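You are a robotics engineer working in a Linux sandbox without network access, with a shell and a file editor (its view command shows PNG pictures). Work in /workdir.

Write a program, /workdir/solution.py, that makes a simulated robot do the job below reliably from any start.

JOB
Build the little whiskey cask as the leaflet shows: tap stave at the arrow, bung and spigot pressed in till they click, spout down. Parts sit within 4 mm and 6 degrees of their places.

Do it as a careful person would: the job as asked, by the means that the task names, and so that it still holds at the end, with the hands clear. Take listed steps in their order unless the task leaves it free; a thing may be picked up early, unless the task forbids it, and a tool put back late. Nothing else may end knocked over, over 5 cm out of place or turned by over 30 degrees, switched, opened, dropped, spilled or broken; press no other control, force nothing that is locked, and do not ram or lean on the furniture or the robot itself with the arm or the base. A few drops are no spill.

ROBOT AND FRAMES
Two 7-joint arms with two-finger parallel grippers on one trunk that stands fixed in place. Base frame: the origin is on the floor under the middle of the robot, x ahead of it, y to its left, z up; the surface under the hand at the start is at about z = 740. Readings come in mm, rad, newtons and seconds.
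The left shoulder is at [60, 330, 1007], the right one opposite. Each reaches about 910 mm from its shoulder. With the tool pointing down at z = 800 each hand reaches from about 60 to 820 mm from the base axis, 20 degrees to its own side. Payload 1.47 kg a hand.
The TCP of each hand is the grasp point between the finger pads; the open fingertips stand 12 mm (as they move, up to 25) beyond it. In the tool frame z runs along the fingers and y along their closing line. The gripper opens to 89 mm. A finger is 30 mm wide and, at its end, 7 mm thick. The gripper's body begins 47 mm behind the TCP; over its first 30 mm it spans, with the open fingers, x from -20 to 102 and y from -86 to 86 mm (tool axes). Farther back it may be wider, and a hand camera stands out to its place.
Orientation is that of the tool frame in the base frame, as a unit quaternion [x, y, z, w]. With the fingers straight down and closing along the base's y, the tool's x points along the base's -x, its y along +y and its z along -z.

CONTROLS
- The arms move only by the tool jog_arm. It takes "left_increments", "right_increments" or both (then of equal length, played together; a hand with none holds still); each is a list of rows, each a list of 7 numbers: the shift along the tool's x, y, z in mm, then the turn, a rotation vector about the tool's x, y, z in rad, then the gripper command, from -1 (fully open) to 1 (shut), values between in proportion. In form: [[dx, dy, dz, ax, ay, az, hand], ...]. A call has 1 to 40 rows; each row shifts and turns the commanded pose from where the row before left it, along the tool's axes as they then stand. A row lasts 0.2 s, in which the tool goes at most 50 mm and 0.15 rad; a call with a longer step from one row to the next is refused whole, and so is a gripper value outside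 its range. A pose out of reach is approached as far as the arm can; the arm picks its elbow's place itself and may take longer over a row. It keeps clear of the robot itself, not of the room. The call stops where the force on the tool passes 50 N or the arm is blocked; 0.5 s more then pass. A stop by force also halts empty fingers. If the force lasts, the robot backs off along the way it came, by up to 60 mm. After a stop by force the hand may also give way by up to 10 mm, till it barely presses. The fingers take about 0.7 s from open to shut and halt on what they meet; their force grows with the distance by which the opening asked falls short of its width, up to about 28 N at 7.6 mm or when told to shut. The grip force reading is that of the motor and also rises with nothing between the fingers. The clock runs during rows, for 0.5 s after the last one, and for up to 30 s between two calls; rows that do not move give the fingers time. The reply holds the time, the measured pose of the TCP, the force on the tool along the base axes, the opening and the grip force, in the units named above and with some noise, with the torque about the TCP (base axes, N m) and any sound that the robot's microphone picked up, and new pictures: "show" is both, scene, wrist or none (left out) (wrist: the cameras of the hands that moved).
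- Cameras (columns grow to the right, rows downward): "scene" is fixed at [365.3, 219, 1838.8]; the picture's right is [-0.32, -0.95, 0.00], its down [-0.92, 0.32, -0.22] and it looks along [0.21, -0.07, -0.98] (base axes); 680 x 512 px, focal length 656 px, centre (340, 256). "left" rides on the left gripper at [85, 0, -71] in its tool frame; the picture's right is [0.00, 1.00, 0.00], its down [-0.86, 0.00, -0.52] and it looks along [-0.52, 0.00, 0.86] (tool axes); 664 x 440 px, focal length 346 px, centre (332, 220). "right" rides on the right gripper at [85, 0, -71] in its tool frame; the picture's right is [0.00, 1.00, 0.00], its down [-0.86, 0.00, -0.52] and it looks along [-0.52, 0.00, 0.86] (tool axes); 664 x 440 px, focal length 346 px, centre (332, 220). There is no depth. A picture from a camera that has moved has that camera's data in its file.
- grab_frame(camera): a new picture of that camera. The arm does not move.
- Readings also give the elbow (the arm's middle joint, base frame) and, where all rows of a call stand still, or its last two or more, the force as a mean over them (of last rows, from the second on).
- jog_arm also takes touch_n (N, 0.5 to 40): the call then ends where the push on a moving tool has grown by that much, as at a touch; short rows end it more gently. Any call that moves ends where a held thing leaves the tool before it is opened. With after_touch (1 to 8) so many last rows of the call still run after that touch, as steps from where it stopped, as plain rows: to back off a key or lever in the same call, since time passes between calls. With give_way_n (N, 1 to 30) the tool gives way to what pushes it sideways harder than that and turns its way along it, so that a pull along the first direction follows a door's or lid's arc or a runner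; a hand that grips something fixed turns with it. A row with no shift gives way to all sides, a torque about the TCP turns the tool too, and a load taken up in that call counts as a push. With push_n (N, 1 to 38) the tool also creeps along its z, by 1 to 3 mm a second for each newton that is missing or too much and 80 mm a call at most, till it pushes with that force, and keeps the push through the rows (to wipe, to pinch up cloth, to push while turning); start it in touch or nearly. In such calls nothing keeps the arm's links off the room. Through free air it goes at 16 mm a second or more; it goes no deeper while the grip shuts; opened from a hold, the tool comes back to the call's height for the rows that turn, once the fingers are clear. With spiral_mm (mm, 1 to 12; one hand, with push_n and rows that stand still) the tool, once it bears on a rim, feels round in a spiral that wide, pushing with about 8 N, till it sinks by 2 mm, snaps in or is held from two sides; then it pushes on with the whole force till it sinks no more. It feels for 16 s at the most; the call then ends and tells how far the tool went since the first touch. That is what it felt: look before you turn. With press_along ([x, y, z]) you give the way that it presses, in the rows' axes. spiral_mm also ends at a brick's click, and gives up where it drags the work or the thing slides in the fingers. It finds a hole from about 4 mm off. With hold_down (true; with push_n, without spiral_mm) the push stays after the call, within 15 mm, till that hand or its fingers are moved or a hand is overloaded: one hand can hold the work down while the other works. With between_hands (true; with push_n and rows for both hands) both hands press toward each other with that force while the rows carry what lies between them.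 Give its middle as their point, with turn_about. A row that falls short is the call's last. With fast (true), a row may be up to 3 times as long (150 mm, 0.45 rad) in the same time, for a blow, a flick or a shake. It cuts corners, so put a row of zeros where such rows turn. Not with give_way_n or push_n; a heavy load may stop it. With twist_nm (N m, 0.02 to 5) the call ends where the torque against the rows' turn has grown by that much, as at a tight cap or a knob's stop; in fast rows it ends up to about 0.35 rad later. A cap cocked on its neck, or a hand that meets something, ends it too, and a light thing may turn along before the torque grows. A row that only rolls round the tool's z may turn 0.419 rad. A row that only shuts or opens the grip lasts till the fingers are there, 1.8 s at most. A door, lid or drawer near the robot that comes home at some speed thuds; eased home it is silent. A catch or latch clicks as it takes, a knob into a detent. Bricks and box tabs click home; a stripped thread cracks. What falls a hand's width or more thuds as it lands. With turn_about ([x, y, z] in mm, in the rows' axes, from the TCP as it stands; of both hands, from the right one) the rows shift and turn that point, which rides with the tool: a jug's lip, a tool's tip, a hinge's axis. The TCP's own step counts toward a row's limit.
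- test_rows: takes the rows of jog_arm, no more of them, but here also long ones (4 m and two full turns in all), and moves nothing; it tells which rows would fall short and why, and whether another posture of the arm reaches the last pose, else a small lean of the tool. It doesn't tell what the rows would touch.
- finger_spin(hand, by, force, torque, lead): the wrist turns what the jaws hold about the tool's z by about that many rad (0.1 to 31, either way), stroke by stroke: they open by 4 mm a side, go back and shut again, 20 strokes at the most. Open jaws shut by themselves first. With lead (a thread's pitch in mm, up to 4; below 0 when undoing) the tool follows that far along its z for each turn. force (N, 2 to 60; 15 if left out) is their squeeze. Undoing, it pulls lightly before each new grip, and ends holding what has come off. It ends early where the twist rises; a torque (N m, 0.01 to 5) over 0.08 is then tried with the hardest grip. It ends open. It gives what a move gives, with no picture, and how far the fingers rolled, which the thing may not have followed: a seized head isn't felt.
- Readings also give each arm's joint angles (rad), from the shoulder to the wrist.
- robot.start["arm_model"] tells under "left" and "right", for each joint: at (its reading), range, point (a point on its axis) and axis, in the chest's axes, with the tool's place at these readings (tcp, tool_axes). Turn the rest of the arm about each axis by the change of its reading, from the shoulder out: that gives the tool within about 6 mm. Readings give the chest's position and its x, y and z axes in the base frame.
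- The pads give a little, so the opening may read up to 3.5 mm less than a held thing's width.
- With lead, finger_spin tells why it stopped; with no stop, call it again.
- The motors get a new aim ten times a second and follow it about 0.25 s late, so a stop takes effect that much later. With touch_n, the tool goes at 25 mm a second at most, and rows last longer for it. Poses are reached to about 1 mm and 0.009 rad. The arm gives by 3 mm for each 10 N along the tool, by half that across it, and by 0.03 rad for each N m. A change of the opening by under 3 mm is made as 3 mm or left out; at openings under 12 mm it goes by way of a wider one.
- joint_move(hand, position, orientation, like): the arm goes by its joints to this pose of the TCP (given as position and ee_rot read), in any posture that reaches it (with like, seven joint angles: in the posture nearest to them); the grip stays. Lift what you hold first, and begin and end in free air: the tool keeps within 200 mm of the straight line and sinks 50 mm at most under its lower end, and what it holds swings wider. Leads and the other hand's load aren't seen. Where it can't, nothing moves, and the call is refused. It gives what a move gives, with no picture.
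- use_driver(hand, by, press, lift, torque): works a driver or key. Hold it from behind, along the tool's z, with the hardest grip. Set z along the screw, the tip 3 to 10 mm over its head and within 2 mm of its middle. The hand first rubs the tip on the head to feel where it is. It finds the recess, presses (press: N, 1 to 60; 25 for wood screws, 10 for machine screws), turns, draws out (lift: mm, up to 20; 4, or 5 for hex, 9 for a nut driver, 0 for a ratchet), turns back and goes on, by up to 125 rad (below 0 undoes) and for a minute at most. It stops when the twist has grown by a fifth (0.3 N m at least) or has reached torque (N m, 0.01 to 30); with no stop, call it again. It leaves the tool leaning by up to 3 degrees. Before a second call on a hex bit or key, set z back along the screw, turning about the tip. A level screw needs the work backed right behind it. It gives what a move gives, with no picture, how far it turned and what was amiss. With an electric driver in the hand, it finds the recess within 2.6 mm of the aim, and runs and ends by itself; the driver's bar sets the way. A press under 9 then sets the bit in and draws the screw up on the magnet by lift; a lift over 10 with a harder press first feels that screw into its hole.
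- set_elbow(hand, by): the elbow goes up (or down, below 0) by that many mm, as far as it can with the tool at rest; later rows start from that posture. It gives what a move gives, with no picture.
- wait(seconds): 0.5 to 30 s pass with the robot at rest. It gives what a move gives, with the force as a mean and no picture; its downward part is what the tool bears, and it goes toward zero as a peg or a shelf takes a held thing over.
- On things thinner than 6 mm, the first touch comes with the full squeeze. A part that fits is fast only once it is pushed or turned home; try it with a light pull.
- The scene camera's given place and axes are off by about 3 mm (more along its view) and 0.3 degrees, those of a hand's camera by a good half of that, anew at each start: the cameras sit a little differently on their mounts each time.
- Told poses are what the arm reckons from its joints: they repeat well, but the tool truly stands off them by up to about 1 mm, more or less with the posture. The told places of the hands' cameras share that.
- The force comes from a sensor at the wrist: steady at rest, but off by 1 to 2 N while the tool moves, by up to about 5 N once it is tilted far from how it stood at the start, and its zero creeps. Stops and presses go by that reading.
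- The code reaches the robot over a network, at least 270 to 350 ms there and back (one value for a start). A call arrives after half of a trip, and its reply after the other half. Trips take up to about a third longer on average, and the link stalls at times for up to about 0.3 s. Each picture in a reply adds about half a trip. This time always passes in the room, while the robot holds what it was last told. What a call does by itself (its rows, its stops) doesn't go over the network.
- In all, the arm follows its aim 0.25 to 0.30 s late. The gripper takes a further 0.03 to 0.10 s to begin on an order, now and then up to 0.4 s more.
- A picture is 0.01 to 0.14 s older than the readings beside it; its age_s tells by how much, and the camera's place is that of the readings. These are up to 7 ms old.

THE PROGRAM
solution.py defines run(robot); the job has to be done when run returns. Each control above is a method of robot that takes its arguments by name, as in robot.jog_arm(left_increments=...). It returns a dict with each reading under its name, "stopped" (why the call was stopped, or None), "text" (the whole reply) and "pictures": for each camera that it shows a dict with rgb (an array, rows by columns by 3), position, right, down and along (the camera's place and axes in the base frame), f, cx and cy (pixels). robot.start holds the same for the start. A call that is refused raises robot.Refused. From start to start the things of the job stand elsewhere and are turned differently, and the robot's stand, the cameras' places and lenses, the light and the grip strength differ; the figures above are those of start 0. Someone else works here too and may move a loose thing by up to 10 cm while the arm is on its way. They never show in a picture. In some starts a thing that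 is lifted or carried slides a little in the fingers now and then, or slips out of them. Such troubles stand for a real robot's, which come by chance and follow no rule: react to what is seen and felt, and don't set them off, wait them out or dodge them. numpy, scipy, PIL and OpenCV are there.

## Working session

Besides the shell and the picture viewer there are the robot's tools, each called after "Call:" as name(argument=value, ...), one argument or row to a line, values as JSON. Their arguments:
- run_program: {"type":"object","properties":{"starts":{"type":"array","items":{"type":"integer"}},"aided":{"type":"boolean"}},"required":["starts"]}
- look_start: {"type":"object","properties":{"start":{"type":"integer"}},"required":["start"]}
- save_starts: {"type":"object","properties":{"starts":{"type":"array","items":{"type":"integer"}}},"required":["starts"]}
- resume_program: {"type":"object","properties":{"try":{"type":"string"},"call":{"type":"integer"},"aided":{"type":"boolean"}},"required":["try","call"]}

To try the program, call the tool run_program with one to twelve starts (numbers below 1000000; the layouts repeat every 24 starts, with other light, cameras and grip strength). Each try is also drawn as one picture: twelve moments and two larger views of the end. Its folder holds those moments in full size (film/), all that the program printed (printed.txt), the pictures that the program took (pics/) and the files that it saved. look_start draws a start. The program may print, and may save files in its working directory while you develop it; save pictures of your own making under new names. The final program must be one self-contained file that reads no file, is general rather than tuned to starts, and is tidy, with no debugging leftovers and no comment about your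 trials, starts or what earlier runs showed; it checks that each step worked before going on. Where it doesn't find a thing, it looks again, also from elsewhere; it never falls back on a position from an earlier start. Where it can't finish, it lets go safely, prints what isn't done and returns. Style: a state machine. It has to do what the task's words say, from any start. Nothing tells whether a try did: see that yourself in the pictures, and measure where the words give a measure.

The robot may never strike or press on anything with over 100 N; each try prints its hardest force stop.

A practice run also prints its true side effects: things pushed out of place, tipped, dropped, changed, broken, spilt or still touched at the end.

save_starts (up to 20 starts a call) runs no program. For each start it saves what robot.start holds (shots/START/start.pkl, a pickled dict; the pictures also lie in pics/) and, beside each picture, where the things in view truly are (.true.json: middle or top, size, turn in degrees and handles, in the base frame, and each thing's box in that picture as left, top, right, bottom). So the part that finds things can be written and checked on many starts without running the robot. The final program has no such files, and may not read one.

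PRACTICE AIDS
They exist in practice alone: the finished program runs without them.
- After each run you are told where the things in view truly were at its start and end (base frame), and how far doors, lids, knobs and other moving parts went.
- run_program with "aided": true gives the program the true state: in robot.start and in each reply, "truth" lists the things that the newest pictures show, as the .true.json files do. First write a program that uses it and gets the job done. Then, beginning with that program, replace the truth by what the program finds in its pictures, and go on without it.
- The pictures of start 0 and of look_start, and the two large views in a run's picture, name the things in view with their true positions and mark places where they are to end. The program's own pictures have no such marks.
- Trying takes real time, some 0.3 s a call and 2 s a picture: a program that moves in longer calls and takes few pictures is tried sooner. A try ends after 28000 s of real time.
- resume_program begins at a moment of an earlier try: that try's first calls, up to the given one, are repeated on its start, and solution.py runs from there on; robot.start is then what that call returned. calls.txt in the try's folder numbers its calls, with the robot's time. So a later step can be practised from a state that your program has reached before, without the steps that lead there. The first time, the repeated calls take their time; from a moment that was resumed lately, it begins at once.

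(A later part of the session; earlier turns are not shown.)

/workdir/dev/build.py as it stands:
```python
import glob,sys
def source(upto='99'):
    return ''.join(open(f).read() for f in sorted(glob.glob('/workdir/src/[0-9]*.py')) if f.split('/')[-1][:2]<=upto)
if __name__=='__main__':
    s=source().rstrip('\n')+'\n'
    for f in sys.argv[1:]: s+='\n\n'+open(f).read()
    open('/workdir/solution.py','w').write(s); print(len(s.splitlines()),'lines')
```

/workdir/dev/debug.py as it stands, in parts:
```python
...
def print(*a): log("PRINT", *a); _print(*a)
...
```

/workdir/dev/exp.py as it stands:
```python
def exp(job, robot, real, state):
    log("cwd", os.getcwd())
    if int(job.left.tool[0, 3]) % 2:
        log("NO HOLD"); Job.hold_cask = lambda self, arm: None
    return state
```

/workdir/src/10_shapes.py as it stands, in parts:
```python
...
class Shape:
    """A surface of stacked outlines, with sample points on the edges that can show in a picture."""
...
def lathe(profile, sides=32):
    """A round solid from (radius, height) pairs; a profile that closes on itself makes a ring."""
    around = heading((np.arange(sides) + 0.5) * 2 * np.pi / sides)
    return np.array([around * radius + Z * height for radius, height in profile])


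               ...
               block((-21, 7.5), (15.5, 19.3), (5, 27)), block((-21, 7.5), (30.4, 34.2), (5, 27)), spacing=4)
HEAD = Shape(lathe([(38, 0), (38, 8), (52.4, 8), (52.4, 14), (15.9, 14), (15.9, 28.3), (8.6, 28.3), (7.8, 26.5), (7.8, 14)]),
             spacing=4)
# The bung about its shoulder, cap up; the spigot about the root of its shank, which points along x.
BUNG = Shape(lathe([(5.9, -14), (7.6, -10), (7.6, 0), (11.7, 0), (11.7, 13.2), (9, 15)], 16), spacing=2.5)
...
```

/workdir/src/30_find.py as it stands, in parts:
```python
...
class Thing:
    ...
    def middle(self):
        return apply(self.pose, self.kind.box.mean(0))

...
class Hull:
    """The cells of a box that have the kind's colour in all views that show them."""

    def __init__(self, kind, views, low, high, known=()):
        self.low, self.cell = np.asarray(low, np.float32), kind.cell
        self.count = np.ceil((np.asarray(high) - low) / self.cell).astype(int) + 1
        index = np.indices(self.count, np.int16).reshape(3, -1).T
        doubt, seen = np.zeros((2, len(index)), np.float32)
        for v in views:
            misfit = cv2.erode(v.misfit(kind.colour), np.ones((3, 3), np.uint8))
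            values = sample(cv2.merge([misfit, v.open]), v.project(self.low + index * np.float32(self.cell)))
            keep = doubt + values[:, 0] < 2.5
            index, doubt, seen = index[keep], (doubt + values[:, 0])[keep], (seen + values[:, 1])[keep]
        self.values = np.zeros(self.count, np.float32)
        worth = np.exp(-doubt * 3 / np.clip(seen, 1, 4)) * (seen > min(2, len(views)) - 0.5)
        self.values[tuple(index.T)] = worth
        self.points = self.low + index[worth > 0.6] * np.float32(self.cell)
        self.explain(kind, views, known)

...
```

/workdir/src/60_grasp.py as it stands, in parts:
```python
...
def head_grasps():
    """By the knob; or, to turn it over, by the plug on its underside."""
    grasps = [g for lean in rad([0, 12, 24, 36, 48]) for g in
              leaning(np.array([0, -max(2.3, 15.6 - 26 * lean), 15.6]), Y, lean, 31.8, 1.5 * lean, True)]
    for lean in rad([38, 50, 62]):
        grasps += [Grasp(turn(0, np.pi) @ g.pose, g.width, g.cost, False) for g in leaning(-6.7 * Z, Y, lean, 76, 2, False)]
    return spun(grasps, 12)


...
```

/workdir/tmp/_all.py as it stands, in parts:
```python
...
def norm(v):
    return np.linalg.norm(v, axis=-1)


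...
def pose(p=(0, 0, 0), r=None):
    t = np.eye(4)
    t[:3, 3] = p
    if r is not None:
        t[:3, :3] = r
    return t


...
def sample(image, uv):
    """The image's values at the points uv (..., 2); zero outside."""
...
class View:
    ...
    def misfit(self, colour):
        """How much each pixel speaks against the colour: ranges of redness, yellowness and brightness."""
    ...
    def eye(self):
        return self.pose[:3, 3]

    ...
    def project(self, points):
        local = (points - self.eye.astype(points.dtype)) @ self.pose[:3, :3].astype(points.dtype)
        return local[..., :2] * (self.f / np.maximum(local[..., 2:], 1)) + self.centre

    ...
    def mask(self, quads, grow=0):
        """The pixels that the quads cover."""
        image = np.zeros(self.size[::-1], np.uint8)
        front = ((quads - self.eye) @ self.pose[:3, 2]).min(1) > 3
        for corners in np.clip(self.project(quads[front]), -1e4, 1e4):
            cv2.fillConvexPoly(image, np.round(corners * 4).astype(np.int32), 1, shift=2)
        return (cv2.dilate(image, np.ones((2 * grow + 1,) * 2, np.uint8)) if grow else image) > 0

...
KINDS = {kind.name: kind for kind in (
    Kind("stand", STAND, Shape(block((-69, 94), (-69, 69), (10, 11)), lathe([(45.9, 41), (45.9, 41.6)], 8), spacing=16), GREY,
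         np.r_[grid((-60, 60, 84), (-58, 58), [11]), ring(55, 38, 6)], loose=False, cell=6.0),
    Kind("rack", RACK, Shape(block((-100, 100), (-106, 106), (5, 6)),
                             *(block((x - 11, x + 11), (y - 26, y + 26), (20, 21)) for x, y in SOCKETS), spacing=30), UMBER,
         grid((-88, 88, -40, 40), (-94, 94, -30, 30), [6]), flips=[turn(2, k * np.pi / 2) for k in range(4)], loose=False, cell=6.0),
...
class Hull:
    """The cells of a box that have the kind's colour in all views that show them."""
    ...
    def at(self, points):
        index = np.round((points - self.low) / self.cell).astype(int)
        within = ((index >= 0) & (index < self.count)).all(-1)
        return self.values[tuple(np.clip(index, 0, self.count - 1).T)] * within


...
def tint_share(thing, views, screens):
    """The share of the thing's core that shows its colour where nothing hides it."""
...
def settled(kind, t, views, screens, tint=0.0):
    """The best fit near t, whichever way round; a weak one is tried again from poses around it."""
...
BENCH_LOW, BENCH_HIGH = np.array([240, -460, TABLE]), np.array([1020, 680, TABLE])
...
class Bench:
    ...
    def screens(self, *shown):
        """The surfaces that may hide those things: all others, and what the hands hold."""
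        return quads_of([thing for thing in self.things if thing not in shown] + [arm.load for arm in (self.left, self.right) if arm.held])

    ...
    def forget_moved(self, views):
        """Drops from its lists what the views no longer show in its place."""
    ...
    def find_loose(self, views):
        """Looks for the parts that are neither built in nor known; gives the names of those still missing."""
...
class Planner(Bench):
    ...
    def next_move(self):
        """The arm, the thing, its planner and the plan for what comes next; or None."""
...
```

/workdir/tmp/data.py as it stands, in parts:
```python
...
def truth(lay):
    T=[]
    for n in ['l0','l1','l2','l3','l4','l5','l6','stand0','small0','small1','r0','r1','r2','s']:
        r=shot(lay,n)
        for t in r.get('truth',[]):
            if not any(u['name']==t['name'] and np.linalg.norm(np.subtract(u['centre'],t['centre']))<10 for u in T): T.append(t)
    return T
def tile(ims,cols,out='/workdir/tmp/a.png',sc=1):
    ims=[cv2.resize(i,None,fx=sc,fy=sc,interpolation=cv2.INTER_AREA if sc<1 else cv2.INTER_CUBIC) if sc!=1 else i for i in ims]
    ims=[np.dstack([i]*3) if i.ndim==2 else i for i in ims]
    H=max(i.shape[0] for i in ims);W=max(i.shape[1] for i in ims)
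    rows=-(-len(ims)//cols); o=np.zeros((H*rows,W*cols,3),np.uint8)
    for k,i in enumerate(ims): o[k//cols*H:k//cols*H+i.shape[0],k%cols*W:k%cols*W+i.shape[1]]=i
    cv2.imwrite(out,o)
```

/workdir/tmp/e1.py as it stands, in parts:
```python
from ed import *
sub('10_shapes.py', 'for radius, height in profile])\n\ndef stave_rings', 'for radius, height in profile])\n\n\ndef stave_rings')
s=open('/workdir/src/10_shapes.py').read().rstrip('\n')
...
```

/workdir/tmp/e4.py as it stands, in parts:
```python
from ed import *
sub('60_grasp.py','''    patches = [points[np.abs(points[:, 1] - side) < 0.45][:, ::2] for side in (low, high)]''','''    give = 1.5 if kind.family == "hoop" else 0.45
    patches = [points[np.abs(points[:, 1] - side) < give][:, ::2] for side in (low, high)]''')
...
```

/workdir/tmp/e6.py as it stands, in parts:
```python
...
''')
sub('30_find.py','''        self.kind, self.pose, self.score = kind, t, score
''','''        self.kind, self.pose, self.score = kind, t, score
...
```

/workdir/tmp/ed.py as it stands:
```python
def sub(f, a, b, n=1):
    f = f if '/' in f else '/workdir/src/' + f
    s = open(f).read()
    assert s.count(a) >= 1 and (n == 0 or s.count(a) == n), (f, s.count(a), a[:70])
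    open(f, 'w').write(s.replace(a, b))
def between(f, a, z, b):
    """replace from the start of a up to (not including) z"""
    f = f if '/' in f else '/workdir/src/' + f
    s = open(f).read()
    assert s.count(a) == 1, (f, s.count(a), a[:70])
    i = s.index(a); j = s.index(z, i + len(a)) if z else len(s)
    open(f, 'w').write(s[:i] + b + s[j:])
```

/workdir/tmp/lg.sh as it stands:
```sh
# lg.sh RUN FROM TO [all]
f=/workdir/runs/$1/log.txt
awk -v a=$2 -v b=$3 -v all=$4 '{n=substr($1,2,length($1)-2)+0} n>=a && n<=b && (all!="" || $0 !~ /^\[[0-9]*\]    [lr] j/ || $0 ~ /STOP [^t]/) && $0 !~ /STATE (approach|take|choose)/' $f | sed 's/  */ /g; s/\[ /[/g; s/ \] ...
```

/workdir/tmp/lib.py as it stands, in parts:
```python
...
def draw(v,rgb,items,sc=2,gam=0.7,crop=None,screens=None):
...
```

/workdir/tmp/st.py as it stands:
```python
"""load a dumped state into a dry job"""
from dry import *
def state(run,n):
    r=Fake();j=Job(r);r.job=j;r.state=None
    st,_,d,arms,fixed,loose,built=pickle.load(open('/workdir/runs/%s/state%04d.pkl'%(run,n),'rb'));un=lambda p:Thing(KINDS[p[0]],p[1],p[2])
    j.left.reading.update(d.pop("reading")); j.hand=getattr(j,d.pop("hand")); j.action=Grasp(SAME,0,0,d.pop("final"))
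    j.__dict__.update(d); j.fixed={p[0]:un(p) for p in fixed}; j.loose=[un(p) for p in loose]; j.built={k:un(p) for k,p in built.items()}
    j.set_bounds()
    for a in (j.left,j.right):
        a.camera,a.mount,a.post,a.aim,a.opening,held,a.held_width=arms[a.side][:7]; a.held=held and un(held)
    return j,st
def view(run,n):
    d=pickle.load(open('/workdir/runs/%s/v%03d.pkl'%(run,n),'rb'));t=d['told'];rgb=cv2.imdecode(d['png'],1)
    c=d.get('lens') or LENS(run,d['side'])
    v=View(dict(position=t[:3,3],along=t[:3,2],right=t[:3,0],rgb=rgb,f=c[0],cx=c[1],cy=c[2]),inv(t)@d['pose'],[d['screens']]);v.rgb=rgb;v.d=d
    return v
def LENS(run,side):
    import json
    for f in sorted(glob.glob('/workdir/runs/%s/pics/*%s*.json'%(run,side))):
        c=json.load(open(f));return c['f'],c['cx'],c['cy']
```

View /workdir/tmp/a.png

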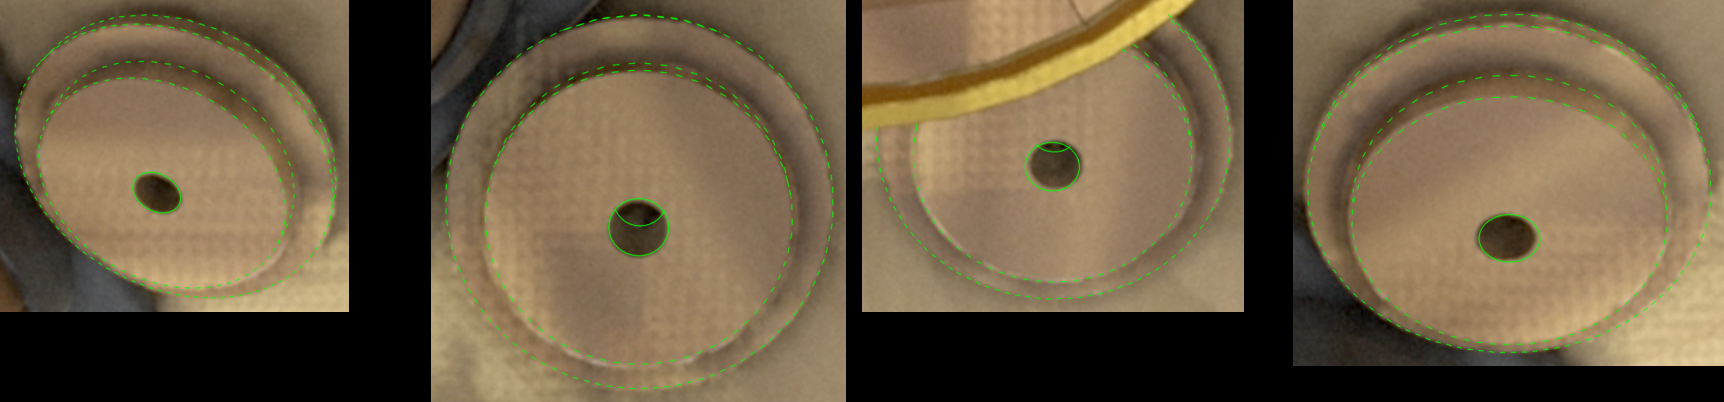

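```bash
cd /workdir; python3 - <<'E'
import sys; sys.path.insert(0,'tmp')
from ed import *
between('10_shapes.py','HEAD = Shape','# The bung about','''HEAD = Shape(lathe([(40, 0), (41, 8), (52.4, 8), (52.4, 14), (15.9, 14), (15.9, 28.3), (8.6, 28.3), (7.8, 26.5), (7.8, 0), (40, 0)]),
             spacing=4)
''')
sub('60_grasp.py','Y, lean, 76, 2, False','Y, lean, 81.5, 2, False')
sub('30_find.py','''            values = sample(cv2.merge([misfit, v.open]), v.project(self.low + index * np.float32(self.cell)))
''','''            cells, behind = self.low + index * np.float32(self.cell), np.zeros_like(misfit)
            for thing in sorted(known, key=lambda thing: -norm(thing.middle - v.eye)):
                if thing.kind.family == "stave":
                    behind[v.mask(thing.quads, 2)] = 1 / (norm(thing.middle - v.eye) + 35)
            values = sample(cv2.merge([misfit, v.open, behind]), v.project(cells))
            values *= values[:, 2:] * norm(cells - v.eye.astype(np.float32))[:, None] < 1
''')
sub('30_find.py','''in all views that show them."""''','''in all views in which no known stave hides them."""''')
E
cd tmp; cat > t9.py <<'E'
from st import *
run='020_start242'
j,st=state(run,926)
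vs=[view(run,int(f[-7:-4])) for f in sorted(glob.glob('/workdir/runs/%s/v9[0-9][0-9].pkl'%run)) if 927<=int(f[-7:-4])<=951]
t=time.time()
j.forget_moved(vs);print(j.find_loose(vs),time.time()-t)
for t in j.loose: print(t.kind.name,t.middle.round(),np.degrees(t.tilt).round(),round(t.score,2))
t=time.time();m=j.next_move();print(time.time()-t)
if m: a=m[3];print(m[0].side,m[1].kind.name,a.cost,getattr(a,'final',None),getattr(a,'width',None),a.poses[0][:3,2])
E
SEE=1 python3 t9.py
```

```text
[] 4.5842859745025635
spigot [727.  81. 774.] 0.0 0.73
bung [805.  13. 751.] 88.0 0.39
head [581. -46. 754.] 180.0 0.67
1.4696297645568848
right head 12.07711100482219 False 80.41092591495268 [ 0.76  0.44 -0.47]
```

```bash
cd /workdir; echo 'dict(exp=1,troubles=6)' > dev/conf.txt; python3 dev/build.py dev/debug.py
```

```text
2581 lines
```

Call:
run_program(
  starts=[264,265,273,303],
  aided=true,
)

```text
start 264: the program ran to its end; ended at 453 s after 263 calls; force stops 0; side effects: none; picture: runs/021_start264/film.png
truly, at the start (base frame, mm): cask stand middle [510.0, 125.0, 761.0], turned -91.0 degrees; tap stave middle [543.0, 460.0, 808.0], turned -101.0 degrees; oak stave middle [531.0, 389.0, 808.0], turned -100.0 degrees; oak stave middle [509.0, 321.0, 808.0], turned -100.0 degrees; oak stave middle [688.0, 483.0, 749.0], turned -100.0 degrees; oak stave middle [593.0, 482.0, 754.0], turned 163.0 degrees; oak stave middle [541.0, 308.0, 799.0], turned -119.0 degrees; oak stave middle [900.0, 414.0, 748.0], turned -165.0 degrees; oak stave middle [809.0, 397.0, 748.0], turned 172.0 degrees; iron hoop middle [528.0, -62.0, 746.0], turned 90.0 degrees; copper hoop middle [708.0, -58.0, 746.0], turned -86.0 degrees; brass hoop middle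 [516.0, -211.0, 746.0], turned 112.0 degrees; cask head middle [774.0, -217.0, 754.0], turned 81.0 degrees; bung middle [763.0, 63.0, 752.0], turned 91.0 degrees; brass spigot middle [677.0, 107.0, 773.0], turned -86.0 degrees; stave holder middle [612.0, 374.0, 750.0], turned -100.0 degrees
truly, at the end (base frame, mm): cask stand middle [510.0, 125.0, 761.0], turned -91.0 degrees; tap stave middle [469.0, 125.0, 826.0], turned -91.0 degrees; oak stave middle [485.0, 89.0, 826.0], turned -47.0 degrees; oak stave middle [400.0, 259.0, 802.0], turned 180.0 degrees; oak stave middle [557.0, 87.0, 826.0], turned 43.0 degrees; oak stave middle [521.0, 73.0, 826.0], turned -2.0 degrees; oak stave middle [557.0, 345.0, 766.0], turned -139.0 degrees; oak stave middle [900.0, 414.0, 748.0], turned -165.0 degrees; oak stave middle [809.0, 397.0, 748.0], turned 172.0 degrees; iron hoop middle [528.0, -62.0, 746.0], turned 90.0 degrees; copper hoop middle [708.0, -58.0, 746.0], turned -86.0 degrees; brass hoop middle [516.0, -211.0, 746.0], turned 112.0 degrees; cask head middle [774.0, -217.0, 754.0], turned 81.0 degrees; bung middle [763.0, 63.0, 752.0], turned 91.0 degrees; brass spigot middle [677.0, 107.0, 773.0], turned -86.0 degrees; stave holder middle [612.0, 374.0, 750.0], turned -101.0 degrees
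approach: no clear way for the left arm
survey: no clear way for the left arm
survey: no clear way for the left arm
survey: no clear way for the left arm
survey: no clear way for the left arm
survey: no clear way for the left arm
END recover built 4 calls 263

start 265: the program ran to its end; ended at 1447 s after 909 calls; force stops 0; side effects: none; picture: runs/021_start265/film.png
truly, at the start (base frame, mm): cask stand middle [593.0, 60.0, 761.0], turned -90.0 degrees; tap stave middle [566.0, 357.0, 808.0], turned -90.0 degrees; oak stave middle [400.0, 251.0, 748.0], turned 122.0 degrees; oak stave middle [534.0, 193.0, 749.0], turned 0.0 degrees; oak stave middle [590.0, 432.0, 748.0], turned -151.0 degrees; oak stave middle [670.0, 298.0, 768.0], turned 82.0 degrees; oak stave middle [618.0, 220.0, 808.0], turned 33.0 degrees; oak stave middle [710.0, 451.0, 748.0], turned 106.0 degrees; oak stave middle [691.0, 382.0, 755.0], turned -172.0 degrees; iron hoop middle [414.0, -52.0, 746.0], turned -78.0 degrees; copper hoop middle [724.0, -100.0, 746.0], turned -84.0 degrees; brass hoop middle [423.0, -285.0, 746.0], turned -151.0 degrees; cask head middle [826.0, -271.0, 754.0], turned 114.0 degrees; bung middle [761.0, 12.0, 762.0], turned -84.0 degrees; brass spigot middle [757.0, 65.0, 773.0], turned -84.0 degrees
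truly, at the end (base frame, mm): cask stand middle [593.0, 60.0, 761.0], turned -90.0 degrees; tap stave middle [553.0, 61.0, 827.0], turned -90.0 degrees; oak stave middle [643.0, 96.0, 826.0], turned 134.0 degrees; oak stave middle [607.0, 112.0, 826.0], turned 178.0 degrees; oak stave middle [570.0, 23.0, 827.0], turned -45.0 degrees; oak stave middle [571.0, 98.0, 826.0], turned -136.0 degrees; iron hoop middle [605.0, 60.0, 841.0], turned -43.0 degrees; copper hoop middle [606.0, 60.0, 860.0], turned -96.0 degrees; brass hoop middle [607.0, 61.0, 881.0], turned -111.0 degrees; cask head middle [607.0, 60.0, 896.0], turned 74.0 degrees; bung middle [607.0, 60.0, 911.0], turned -147.0 degrees; brass spigot middle [538.0, 61.0, 807.0], turned -90.0 degrees; finial middle [570.0, -405.0, 759.0], turned -90.0 degrees; finial middle [570.0, -475.0, 759.0], turned -90.0 degrees; spreader disc middle [570.0, -545.0, 753.0], turned -90.0 degrees; plain pillar middle [645.0, -545.0, 798.0], turned -90.0 degrees
set_stave: the oak stave slipped out of the left hand
approach: the oak stave isn't where it was
set_down: the spigot didn't stay as it was set down
The cask is built.
END done built 14 calls 908

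start 273: the program ran to its end; ended at 1844 s after 947 calls; force stops 0; side effects: none; picture: runs/021_start273/film.png
truly, at the start (base frame, mm): cask stand middle [560.0, 58.0, 761.0], turned -98.0 degrees; tap stave middle [566.0, 357.0, 808.0], turned -90.0 degrees; oak stave middle [370.0, 273.0, 748.0], turned 38.0 degrees; oak stave middle [545.0, 251.0, 762.0], turned 98.0 degrees; oak stave middle [623.0, 461.0, 748.0], turned 23.0 degrees; oak stave middle [648.0, 285.0, 808.0], turned -90.0 degrees; oak stave middle [618.0, 232.0, 808.0], turned 18.0 degrees; oak stave middle [844.0, 440.0, 748.0], turned -103.0 degrees; oak stave middle [761.0, 302.0, 761.0], turned 95.0 degrees; iron hoop middle [522.0, -104.0, 746.0], turned -89.0 degrees; copper hoop middle [731.0, -74.0, 746.0], turned -95.0 degrees; brass hoop middle [538.0, -262.0, 746.0], turned -171.0 degrees; cask head middle [830.0, -235.0, 754.0], turned -80.0 degrees; bung middle [805.0, 38.0, 752.0], turned -18.0 degrees; brass spigot middle [738.0, 111.0, 773.0], turned -95.0 degrees; finial middle [570.0, -405.0, 759.0], turned -90.0 degrees
truly, at the end (base frame, mm): cask stand middle [560.0, 57.0, 761.0], turned -98.0 degrees; tap stave middle [520.0, 63.0, 826.0], turned -98.0 degrees; oak stave middle [602.0, 13.0, 826.0], turned 36.0 degrees; oak stave middle [613.0, 88.0, 826.0], turned 127.0 degrees; oak stave middle [624.0, 49.0, 826.0], turned 82.0 degrees; oak stave middle [531.0, 25.0, 826.0], turned -54.0 degrees; oak stave middle [564.0, 5.0, 826.0], turned -9.0 degrees; oak stave middle [542.0, 97.0, 826.0], turned -144.0 degrees; oak stave middle [579.0, 107.0, 826.0], turned 172.0 degrees; iron hoop middle [522.0, -104.0, 746.0], turned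 -89.0 degrees; copper hoop middle [731.0, -74.0, 746.0], turned -95.0 degrees; brass hoop middle [538.0, -262.0, 746.0], turned -171.0 degrees; cask head middle [830.0, -235.0, 754.0], turned -80.0 degrees; bung middle [805.0, 38.0, 752.0], turned -18.0 degrees; brass spigot middle [738.0, 111.0, 773.0], turned -95.0 degrees; finial middle [570.0, -405.0, 759.0], turned -90.0 degrees
set_down: the oak stave didn't stay as it was set down
set_down: the oak stave slipped out of the left hand
slide: the oak stave didn't slide as it should
slide: the oak stave didn't slide as it should
slide: the oak stave didn't slide as it should
slide: the oak stave didn't slide as it should
set_stave: the oak stave slipped out of the left hand
choose: no iron hoop can be taken
choose: no iron hoop can be taken
choose: no iron hoop can be taken
choose: no iron hoop can be taken
choose: no iron hoop can be taken
choose: no iron hoop can be taken
END recover built 8 calls 947

start 303: the program ran to its end; ended at 1703 s after 1044 calls; force stops 0; side effects: none; picture: runs/021_start303/film.png
truly, at the start (base frame, mm): cask stand middle [489.0, 131.0, 761.0], turned 91.0 degrees; tap stave middle [566.0, 407.0, 808.0], turned -90.0 degrees; oak stave middle [568.0, 335.0, 808.0], turned -90.0 degrees; oak stave middle [444.0, 291.0, 748.0], turned 155.0 degrees; oak stave middle [643.0, 497.0, 748.0], turned 89.0 degrees; oak stave middle [648.0, 335.0, 808.0], turned -90.0 degrees; oak stave middle [664.0, 202.0, 748.0], turned -107.0 degrees; oak stave middle [713.0, 505.0, 802.0], turned -90.0 degrees; oak stave middle [779.0, 374.0, 748.0], turned -9.0 degrees; iron hoop middle [513.0, -39.0, 746.0], turned -107.0 degrees; copper hoop middle [718.0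, -55.0, 746.0], turned -90.0 degrees; brass hoop middle [489.0, -206.0, 746.0], turned 155.0 degrees; cask head middle [766.0, -239.0, 754.0], turned -169.0 degrees; bung middle [745.0, 81.0, 752.0], turned 102.0 degrees; brass spigot middle [660.0, 104.0, 773.0], turned -87.0 degrees; finial middle [570.0, -355.0, 759.0], turned -90.0 degrees
truly, at the end (base frame, mm): cask stand middle [489.0, 132.0, 761.0], turned 91.0 degrees; oak stave middle [476.0, 183.0, 826.0], turned -179.0 degrees; oak stave middle [424.0, 131.0, 826.0], turned -90.0 degrees; oak stave middle [440.0, 93.0, 826.0], turned -44.0 degrees; oak stave middle [512.0, 169.0, 826.0], turned 136.0 degrees; oak stave middle [440.0, 168.0, 826.0], turned -135.0 degrees; iron hoop middle [476.0, 131.0, 840.0], turned 28.0 degrees; copper hoop middle [476.0, 131.0, 860.0], turned -72.0 degrees; brass hoop middle [476.0, 131.0, 881.0], turned -125.0 degrees; cask head middle [474.0, 130.0, 896.0], turned -82.0 degrees; bung middle [474.0, 130.0, 910.0], turned -104.0 degrees; brass spigot middle [544.0, 134.0, 806.0], turned 91.0 degrees; finial middle [570.0, -425.0, 759.0], turned -90.0 degrees; finial middle [570.0, -355.0, 759.0], turned -90.0 degrees; spreader disc middle [570.0, -495.0, 753.0], turned -90.0 degrees; plain pillar middle [645.0, -495.0, 798.0], turned -90.0 degrees
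take: the oak stave slipped out of the left hand
take: the oak stave isn't between the fingers as it should be
take: the oak stave isn't between the fingers as it should be
set_stave: the oak stave slipped out of the left hand
set_down: the oak stave didn't stay as it was set down
take: the head isn't between the fingers as it should be
press_home: joint_move was refused: it found no way there; nothing moved
set_down: the spigot didn't stay as it was set down
The cask is built.
END done built 14 calls 1037
```

```bash
cd /workdir; E=1 bash tmp/sm.sh 021_start265 021_start303 | sed 's/ ok ERR//; s/stand ERR/st/'; bash tmp/sm.sh 021_start264 021_start273
```

```text
== 021_start265
40:Ltap(568,357 c1) =>0 [1.5 1 0.5] st [0.6 -0 -0.2]
 74:L(619,220 c1) =>1 [0.8 0.8 0.5] st [0.6 -0 -0.2]
 110:L(402,252 t89 c4)~ 140:L(422,260 c1) =>2 [1 -0.3 0.5] st [0.6 -0 -0.2]
 172:L(693,382 t86 c4)~ 199:L(421,259 c2) =>3 [0.2 -1.3 0.5] st [0.6 -0 -0.2]
 230:L(591,433 t90 c4)~ 257:L(402,279 c2) =>4 [1.3 -0.1 0.5] st [0.6 -0 -0.2]
 287:L(536,193 t90 c6)~ 317:L(421,283 c1)
  [327] set_stave: the oak stave slipped out of the left hand
 357:L(526,169 t85 c7)~ 384:L(422,262 c1) =>5 [1.3 -0.9 0.5] st [0.6 -0 -0.2]
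 412:L(672,298 t97 c8)~ 441:L(420,261 t89 c4)~ 466:L(421,261 c2) =>6 [1.1 -0.9 0.5] st [0.6 -0 -0.2]
 498:L(711,452 t90 c9)~
  [530] approach: the oak stave isn't where it was
 558:L(383,223 t89 c4)~ 587:L(422,259 c1) =>7 [-0.1 -1.8 0.5] st [0.6 -0 -0.2]
 616:Riron(414,-53 c1) =>8 [1.1 -1.1 -1.4] st [0.6 -0 -0.2]
 648:Rcopper(725,-101 c1) =>9 [1.1 -0.1 0.1] st [0.6 -0 -0.2]
 681:Rbrass(424,-286 c1) =>10 [1.1 -0.1 -0.7] st [0.6 -0 -0.2]
 713:Rhead(827,-272 c2) =>11 [1.1 1.9 -0.8] st [0.6 -0 -0.2]
 743:Lbung(762,12 c2) =>12 [2.1 1.9 -5.2] st [0.6 -0 -0.2]
 797:Lspigot(758,67 c4)~
  [819] set_down: the spigot didn't stay as it was set down
 848:Lspigot(653,393 t55 c2) =>13 [0.7 -1 -1.8] st [0.6 -0 -0.2]
  [908] The cask is built.
  [908] END done built 14 real 1920
== 021_start303
40:Ltap(567,408 c1) =>0 [-0.2 1.7 0.5] st [-0.3 1.3 -0.2]
 75:L(648,335 c2) =>1 [-1 1.7 0.5] st [-0.3 1.3 -0.2]
 107:L(568,336 c1) =>2 [-1.4 0.3 0.5] st [-0.3 1.3 -0.2]
 139:L(714,506 c1) =>3 [-0.4 -0 0.5] st [-0.3 1.3 -0.2]
 171:L(445,292 t89 c4)~
  [177] take: the oak stave slipped out of the left hand
 207:L(428,304 t89 c4)~ 234:L(403,300 c1) =>4 [-0 1.6 0.5] st [-0.3 1.3 -0.2]
 266:L(643,498 t89 c7)~ 295:L(401,302 c1) =>5 [0.3 0.5 0.5] st [-0.3 1.3 -0.2]
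 329:L(664,203 t90 c8)~
  [337] take: the oak stave isn't between the fingers as it should be
 372:L(665,203 t90 c8)~
  [378] take: the oak stave isn't between the fingers as it should be
 413:L(667,202 t89 c8)~ 444:L(402,303 c1)
  [453] set_stave: the oak stave slipped out of the left hand
 484:L(544,169 t87 c5)~ 515:L(402,301 c2) =>6 [-0.3 0.9 0.5] st [-0.3 1.3 -0.2]
 555:L(779,375 t89 c8)~
  [580] set_down: the oak stave didn't stay as it was set down
 610:L(355,245 t90 c5)~ 639:L(401,301 c1) =>7 [-2.3 -0.7 0.5] st [-0.3 1.3 -0.2]
 671:Riron(513,-39 c1) =>8 [-0.8 1.1 -0.4] st [-0.3 1.3 -0.2]
 702:Rcopper(718,-55 c1) =>9 [-0.8 1.1 0.1] st [-0.3 1.3 -0.2]
 729:Rbrass(490,-206 c1) =>10 [-0.8 1.1 0.3] st [-0.3 1.3 -0.2]
 758:Rhead(767,-238 c2)
  [765] take: the head isn't between the fingers as it should be
 795:Rhead(709,-242 c1) =>11 [-0.8 -0.9 -0.8] st [-0.3 1.3 -0.2]
 822:Lbung(745,82 t89 c5)~ 849:Lbung(400,302 t89 c3) =>12 [-0.8 0.1 -5.2] st [-0.3 1.3 -0.2]
  [877] press_home: joint_move was refused: it found no way there; nothing moved
 928:Lspigot(660,105 c3)~
  [951] set_down: the spigot didn't stay as it was set down
 980:Lspigot(649,443 t56 c2) =>13 [-0.4 -1.2 -0.8] st [-0.3 0.3 -0.2]
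  [1037] The cask is built.
  [1037] END done built 14 real 2139
== 021_start264
41:Ltap(543,459 c1) =>0 76:L(532,387 c1) =>1 111:L(594,481 t89 c6)~ 144:L(381,258 c1) =>2 176:L(689,482 t89 c6)~ 207:L(380,259 c1) =>3 240:L(510,320 t9 c4)~
  [263] approach: no clear way for the left arm
  [263] survey: no clear way for the left arm
  [263] survey: no clear way for the left arm
  [263] survey: no clear way for the left arm
  [263] survey: no clear way for the left arm
  [263] survey: no clear way for the left arm
  [263] END recover built 4 real 537
== 021_start273
[0] NO HOLD
  [23] missing ['iron hoop'] strays 0
 40:Ltap(565,357 c1) =>0 75:L(646,285 c1) =>1 111:L(616,231 c1) =>2 148:L(369,272 t90 c4)~ 177:L(399,281 c1) =>3 207:L(544,250 t72 c4)~
  [231] set_down: the oak stave didn't stay as it was set down
  [256] missing ['iron hoop'] strays 0
 260:L(622,460 t90 c4)~ 290:L(459,220 c1) =>4 320:L(843,439 t89 c4)~
  [328] set_down: the oak stave slipped out of the left hand
  [353] missing ['iron hoop'] strays 0
 359:L(374,325 t89 c4)~ 387:L(419,258 c1) =>5 419:L(796,258 t88 c0)S
  [431] slide: the oak stave didn't slide as it should
 459:L(776,309 t104 c9)~ 492:L(419,259 t89 c4)~ 517:L(418,257 c1) =>6 551:L(782,220 t91 c0)S
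  [563] slide: the oak stave didn't slide as it should
  [587] missing ['iron hoop'] strays 0
 593:L(785,226 t90 c0)S
  [605] slide: the oak stave didn't slide as it should
  [629] missing ['iron hoop'] strays 0
 633:L(792,237 t90 c0)S
  [645] slide: the oak stave didn't slide as it should
  [669] missing ['iron hoop'] strays 0
 675:L(793,303 t91 c9)~ 709:L(418,259 t90 c4)~ 735:L(419,259 c1)
  [745] set_stave: the oak stave slipped out of the left hand
  [770] missing ['iron hoop'] strays 0
 774:L(421,135 t90 c5)~ 804:L(419,260 c1) =>7
  [830] choose: no iron hoop can be taken
  [855] missing ['iron hoop'] strays 0
  [855] choose: no iron hoop can be taken
  [878] missing ['iron hoop'] strays 0
  [878] choose: no iron hoop can be taken
  [901] missing ['iron hoop'] strays 0
  [901] choose: no iron hoop can be taken
  [924] missing ['iron hoop'] strays 0
  [924] choose: no iron hoop can be taken
  [947] missing ['iron hoop'] strays 0
  [947] choose: no iron hoop can be taken
  [947] END recover built 8 real 2069
```

```bash
cd /workdir; W=120 bash tmp/lg.sh 021_start265 322 327 all | grep -v STATE; W=120 bash tmp/lg.sh 021_start303 449 453 all | grep -v STATE;  W=120 bash tmp/lg.sh 021_start273 740 745 all | grep -v STATE; echo; W=130 bash tmp/lg.sh 021_start265 808 820 all| grep -v STATE;  W=130 bash tmp/lg.sh 021_start265 848 908 all | grep -v STATE
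```

```text
[322] l jog_ 1 [424.1 284.1 899.3] w 28.2 F [0. 0.3 0.3] t 529.9
[323] l jog_ 8 T [423.8 284.3 862.3] w 28.2 F [0.3 0.2 0.4] t 532.3
[323] feel left -0.7
[324] l jog_ 1 [423.8 284.3 862.5] w 11.5 F [0.1 0. 0.6] t 533.8
[325] l jog_ 6 [423.3 284.5 938.4] w 11.5 F [0.2 0.3 -0.3] t 535.8
[327] l join 0 [526.1 239.6 994.4] w 0.0 F [0.5 -0.4 0.3] t 538.9 STOP the held thing left the tool; the commanded pose 
[327] PRINT set_stave: the oak stave slipped out of the left hand
[449] l jog_ 1 [405.1 303.9 863.2] w 11.5 F [-0.2 -0.9 0.2] t 769.3
[450] l jog_ 6 [405.5 303.4 938.7] w 11.5 F [0.2 -0.4 -0.8] t 771.4
[452] r join 0 [419.8 -430.5 1030.3] w 88.7 F [-0.1 -0.3 0.5] t 775.0
[453] l join 0 [479.6 168.4 1077.4] w 0.0 F [-1.3 -3.2 1.5] t 777.0 STOP the held thing left the tool; the commanded pos
[453] PRINT set_stave: the oak stave slipped out of the left hand
[740] l jog_ 1 [417.6 260.6 899.] w 27.6 F [-0.7 0. 0.] t 1420.5
[741] l jog_ 8 T [417. 261.2 862.3] w 27.6 F [-0.7 -0.2 0.1] t 1423.0
[741] feel left -0.7
[742] l jog_ 1 [417.2 260.9 862.6] w 11.5 F [-0.6 -0.4 0.3] t 1424.5
[743] l jog_ 6 [417. 260.8 937.9] w 8.4 F [-0.8 0. -0.6] t 1426.7
[745] l join 0 [494. 178.5 999.5] w 0.0 F [-1.4 -1.1 -0.9] t 1430.3 STOP the held thing left the tool; the commanded pos
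[745] PRINT set_stave: the oak stave slipped out of the left hand

[808] l jog_ 2 [652.2 366.2 798.] w 16.0 F [0. 0.4 0.2] t 1284.0
[809] l jog_ 1 [651.9 366.4 797.6] w 16.0 F [-0.1 0.3 -0.2] t 1285.0
[811] load 0.63 [-0.4 0.1 0.4 -0.2 -0.3 -0.5] ERR [1. 1.5 1.2]
[812] l jog_ 1 [650.9 366.4 792.7] w 16.0 F [-0.2 0. -0.4] t 1287.1
[813] l jog_ 1 [650.9 366.4 792.8] w 16.0 F [-0.2 0. -0.4] t 1288.1
[814] l jog_ 1 [651.9 366.7 792.5] w 16.0 F [-0.5 0.2 -0.6] t 1289.1
[815] l jog_ 4 T [651.9 367.3 791.8] w 16.0 F [-0.2 0.3 0.4] t 1290.8 STOP touch
[815] feel left 2.8
[816] l jog_ 1 [651.9 367.3 791.8] w 25.3 F [-0.2 0.5 -0.3] t 1292.0
[817] l jog_ 5 [652. 359.7 841.4] w 25.3 F [-0.6 0.1 -0.2] t 1293.8
[819] refit spigot False 0.63 [651.9 383.3 770.2] tilt 0.1 [0. 0. 0. 0. 0. 0.] ERR [0.9 -8.7 11.2]
[819] PRINT set_down: the spigot didn't stay as it was set down
[820] l join 0 [420.1 430.3 1029.2] w 25.3 F [0.4 0.6 -0.7] t 1298.4
[848] refit spigot True 0.68 [653.3 393.2 759.5] tilt 55.0 [0.4 -0.1 0. -0. -0.8 -0.4] ERR [2.3 1.2 0.5]
[848] TAKE left spigot [653. 393. 760.] tilt 55 cost 2.3 final 1 width 15.6 open 31.6 at [-24.9 0. 21.9] way [0.28 0. -0.96] down 
[849] l jog_ 1 [651.4 447. 846.9] w 31.7 F [0.2 -0.3 -0.5] t 1358.1
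[850] l jog_ 1 [651.4 447. 846.9] w 31.7 F [-0.3 -0.1 -0.4] t 1359.1
[851] l jog_ 2 [651.6 423.5 817.6] w 31.7 F [0.1 0. -0.4] t 1361.1
[852] l jog_ 1 [651.6 423.4 817.5] w 31.7 F [0.1 -0.3 -0.6] t 1362.2
[853] l jog_ 1 [651.6 423.4 817.5] w 31.7 F [0. 0.1 -0.1] t 1363.2
[854] l jog_ 8 T [652.4 400.3 789.] w 31.7 F [0.3 -0.2 -0.5] t 1365.6
[854] feel left 0.0
[855] l jog_ 1 [652.4 400.3 789.] w 16.0 F [-0.2 -0.3 -0.4] t 1367.1
[856] l jog_ 6 [651.8 415.8 858.2] w 16.0 F [0. -0.5 -0.9] t 1369.1
[857] l join 0 [473.4 60.5 1003.5] w 16.0 F [-0.1 0.4 -0.8] t 1371.5
[858] l join 0 [473.7 60.2 852.9] w 16.0 F [0.2 0.5 -0.9] t 1373.0
[859] r join 0 [504.3 -153.2 952.] w 89.0 F [-0.4 -1.1 2.1] t 1376.0
[862] load 0.67 [-0.2 0. 0.7 -0.4 -1.8 0.5] ERR [1.2 -0.7 0.9]
[862] sighted True [-0.3 0.5 0.3 0. 0. -0.]
[863] l jog_ 4 [496.6 61. 830.1] w 16.0 F [0.2 0.7 -0.9] t 1379.2
[864] l jog_ 1 [496.3 61.1 830.] w 16.0 F [-0.1 0.7 -0.9] t 1380.2
[865] l jog_ 1 [496. 60.1 830.] w 16.0 F [0.1 0.4 -1.] t 1381.3
[867] load 0.66 [-0.1 0. 0.1 0.1 -0.4 -0.1] ERR [2.1 -0.3 0.4]
[867] sighted True [0.2 0.3 0.4 0. 0. 0.]
[868] l jog_ 1 [497.4 59.9 829.7] w 16.0 F [-0.1 0.3 -0.7] t 1383.3
[869] l jog_ 1 [497.3 60.1 829.6] w 16.0 F [0.3 0.4 -0.8] t 1384.3
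[870] l jog_ 11 T [503. 60.1 828.9] w 16.0 F [-0.6 0.4 -0.2] t 1386.4 STOP touch
[870] feel left 16.1
[871] l jog_ 4 [520. 61. 832.5] w 16.0 F [-2.5 0. 0.1] t 1393.4 STOP it sank and bears again, or is held from two sides; the comm 
[872] r jog_ 1 [504.1 -153.5 952.1] w 0.0 F [-0.4 -0.6 2.4] t 1395.0
[873] r join 0 [606.3 60.5 979.7] w 0.0 F [-0.4 -0.4 1.7] t 1397.8
[874] r jog_ 3 [605.9 59.3 958.3] w 0.0 F [-0.3 -0.7 1.3] t 1399.2
[875] r jog_ 1 [605.8 59.3 958.3] w 0.0 F [-0.2 -0.4 1.4] t 1400.2
[876] r jog_ 1 [606.8 60.3 958.] w 0.0 F [-0.3 -0.5 1.5] t 1401.3
[877] r jog_ 12 T [606.7 60.3 949.9] w 0.0 F [-0.3 -0.3 2.4] t 1404.0 STOP touch
[877] feel left 9.5
[878] r jog_ 4 [606.8 60.3 949.6] w 0.0 F [-1.8 -0.7 10.7] t 1405.6
[879] r jog_ 4 [607.1 60.7 949.4] w 0.0 F [-4.2 -2.9 21.3] t 1407.2
[880] r jog_ 4 [608. 61.1 949.2] w 0.0 F [-7.2 -4.4 31.5] t 1408.8
[881] l jog_ 1 [520.3 60.4 832.9] w 16.0 F [-3. -0.1 -0.3] t 1409.9
[882] l jog_ 1 [520.6 60.3 832.8] w 16.0 F [-7.5 1.3 1.5] t 1410.9
[883] l jog_ 1 [520.7 60.1 832.9] w 16.0 F [-9.5 1.7 2.5] t 1411.9
[884] l jog_ 1 [520.8 59.8 832.9] w 16.0 F [-13.5 2.3 4.1] t 1413.0
[885] l jog_ 1 [521.1 59.5 833.] w 16.0 F [-17.9 3.3 5.9] t 1414.0
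[886] l jog_ 1 [521.5 59.5 833.1] w 16.0 F [-22. 3.5 7.7] t 1415.0
[887] l jog_ 1 [522.6 59.6 833.1] w 16.0 F [-24.1 5. 8.7] t 1416.0 heard=snap
[888] l jog_ 1 [522. 59.8 832.7] w 16.0 F [-4.3 0.5 0.] t 1417.0
[889] l jog_ 1 [521.9 60. 832.6] w 16.0 F [-1.3 -1.2 -0.6] t 1418.1
[890] l jog_ 1 [522.7 60.9 832.4] w 25.3 F [0. 0.3 -0.3] t 1420.1
[891] l jog_ 5 [512.7 60. 881.3] w 25.3 F [0. 0.2 0.1] t 1421.9
[892] r jog_ 3 [605.5 59. 953.8] w 0.0 F [-0.2 -0.1 1.2] t 1423.4
[893] r join 0 [561. -171.7 1103.1] w 0.0 F [-0.1 -0.6 2.4] t 1426.1
[894] r join 0 [561.8 -171.9 952.9] w 0.0 F [-0.5 -0.6 2.2] t 1427.4
[895] r jog_ 1 [561.4 -171.7 952.3] w 88.3 F [-0.3 -0.5 2.3] t 1429.0
[898] refit spigot True 0.67 [539.4 60.7 808.] tilt 2.6 [-1.4 0.2 0.7 0.1 -4.2 -0.1] ERR [1.4 -0.3 1.]
[898] CONFIRM 13 ok ERR [0.7 -1. -1.8] stand ERR [0.6 -0. -0.2]
[899] l join 0 [317.3 78. 1257.5] w 25.3 F [0.4 0.6 -1.] t 1432.9
[900] l join 0 [420.4 429.4 1030.3] w 25.3 F [0.2 0.4 -0.2] t 1436.3
[903] r join 0 [419.9 -430.1 1029.8] w 89.0 F [0.2 -0.4 2.] t 1439.9
[904] l join 0 [487.1 270.3 947.2] w 25.3 F [0.6 -0.1 -1.1] t 1442.1
[905] l jog_ 1 [487. 270.3 947.4] w 89.0 F [0.5 -0.1 -1.2] t 1443.5
[908] l join 0 [420.4 429.8 1030.3] w 89.0 F [-0.2 0.2 -0.3] t 1446.7
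[908] PRINT The cask is built.
[908] END done built 14 real 1920
```

```bash
cd /workdir/tmp; cat >> st.py <<'E'
def views(run,a,b):
    ns=sorted(int(os.path.basename(f)[1:-4]) for f in glob.glob('/workdir/runs/%s/v*.pkl'%run));return [view(run,n) for n in ns if a<=n<=b]
def states(run): return sorted(int(os.path.basename(f)[5:-4]) for f in glob.glob('/workdir/runs/%s/state*.pkl'%run))
E
cat > t9.py <<'E'
from st import *
ims=[]
for run,p in (('021_start273',(522,-104,740)),('020_start243',None)):
    j,st=state(run,states(run)[0]);vs=views(run,0,23)
    k=KINDS['iron hoop']
    if p is None: p=[t for t in truth(3) if t['name']=='iron hoop'][0]['centre'][:2]+[740]
    th=settled(k,pose(p),vs,j.screens());print(th.middle,np.degrees(th.tilt),th.score,tint_share(th,vs,j.screens()))
    h=Hull(k,vs,BENCH_LOW,BENCH_HIGH+60*Z,j.things);print(len(h.points),h.at(th.core))
    for v in vs:
        uv=v.project(th.core);o=sample(v.open,uv)>.5
        if o.sum()>5:
            print(o.sum(),sample(v.misfit(k.colour),uv).sum().round(1),*[np.percentile(sample(i,uv)[o],[20,50,80]).round(2) for i in (v.red,v.yellow,v.light)])
            ims.append(draw(v,v.rgb,[(Shape(lathe([(70,0),(70,1)],8)),th.pose)],sc=2,crop=5,gam=1))
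tile([cv2.resize(i,(300,300)) for i in ims[:4]+ims[-4:]],4)
E
SEE=1 python3 t9.py
```

```text
[ 522.29 -106.44  747.76] 1.3808507946161315 0.47210723795283066 0.71517956
55584 [0.28 0.88 0.96 1.   0.92 0.21 0.81 0.99 1.   1.   0.16 0.  ]
12 3.6 [-0.08  0.01  0.02] [-0.16  0.03  0.07] [0.27 0.39 0.79]
12 4.4 [-0.11 -0.08 -0.03] [-0.23 -0.2  -0.1 ] [0.4  0.56 0.96]
8 3.8 [-0.05 -0.01  0.13] [-0.15 -0.05  0.04] [0.26 0.4  0.61]
9 2.2 [-0.08 -0.05  0.  ] [-0.2  -0.14 -0.05] [0.43 0.62 0.76]
12 0.8 [-0.06 -0.04 -0.01] [-0.21 -0.16 -0.05] [0.41 0.54 0.65]
9 2.0 [-0.01  0.    0.03] [-0.01  0.01  0.04] [0.35 0.43 0.71]
9 3.2 [-0.06 -0.03  0.01] [-0.13 -0.05  0.04] [0.46 0.71 0.77]
[ 552.73 -120.24  746.79] 0.4638096736512039 0.5354316887923412 0.7410318
57204 [0.61 0.34 0.52 0.58 0.42 0.37 0.27 1.   1.   0.95 0.57 0.19]
12 0.7 [-0.07 -0.03  0.  ] [-0.22 -0.14 -0.08] [0.15 0.21 0.45]
12 5.0 [-0.1  -0.05  0.01] [-0.26 -0.2  -0.11] [0.28 0.64 1.05]
8 3.1 [-0.05  0.    0.06] [-0.12 -0.05 -0.02] [0.3  0.56 0.72]
12 2.9 [-0.06 -0.01  0.02] [-0.19 -0.1  -0.02] [0.41 0.62 0.75]
12 0.7 [-0.01  0.01  0.03] [-0.19 -0.08 -0.03] [0.17 0.21 0.28]
8 1.2 [0.04 0.05 0.07] [-0.04  0.04  0.07] [0.11 0.2  0.29]
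9 4.5 [0.   0.01 0.04] [0.01 0.03 0.06] [0.37 0.7  0.84]
```

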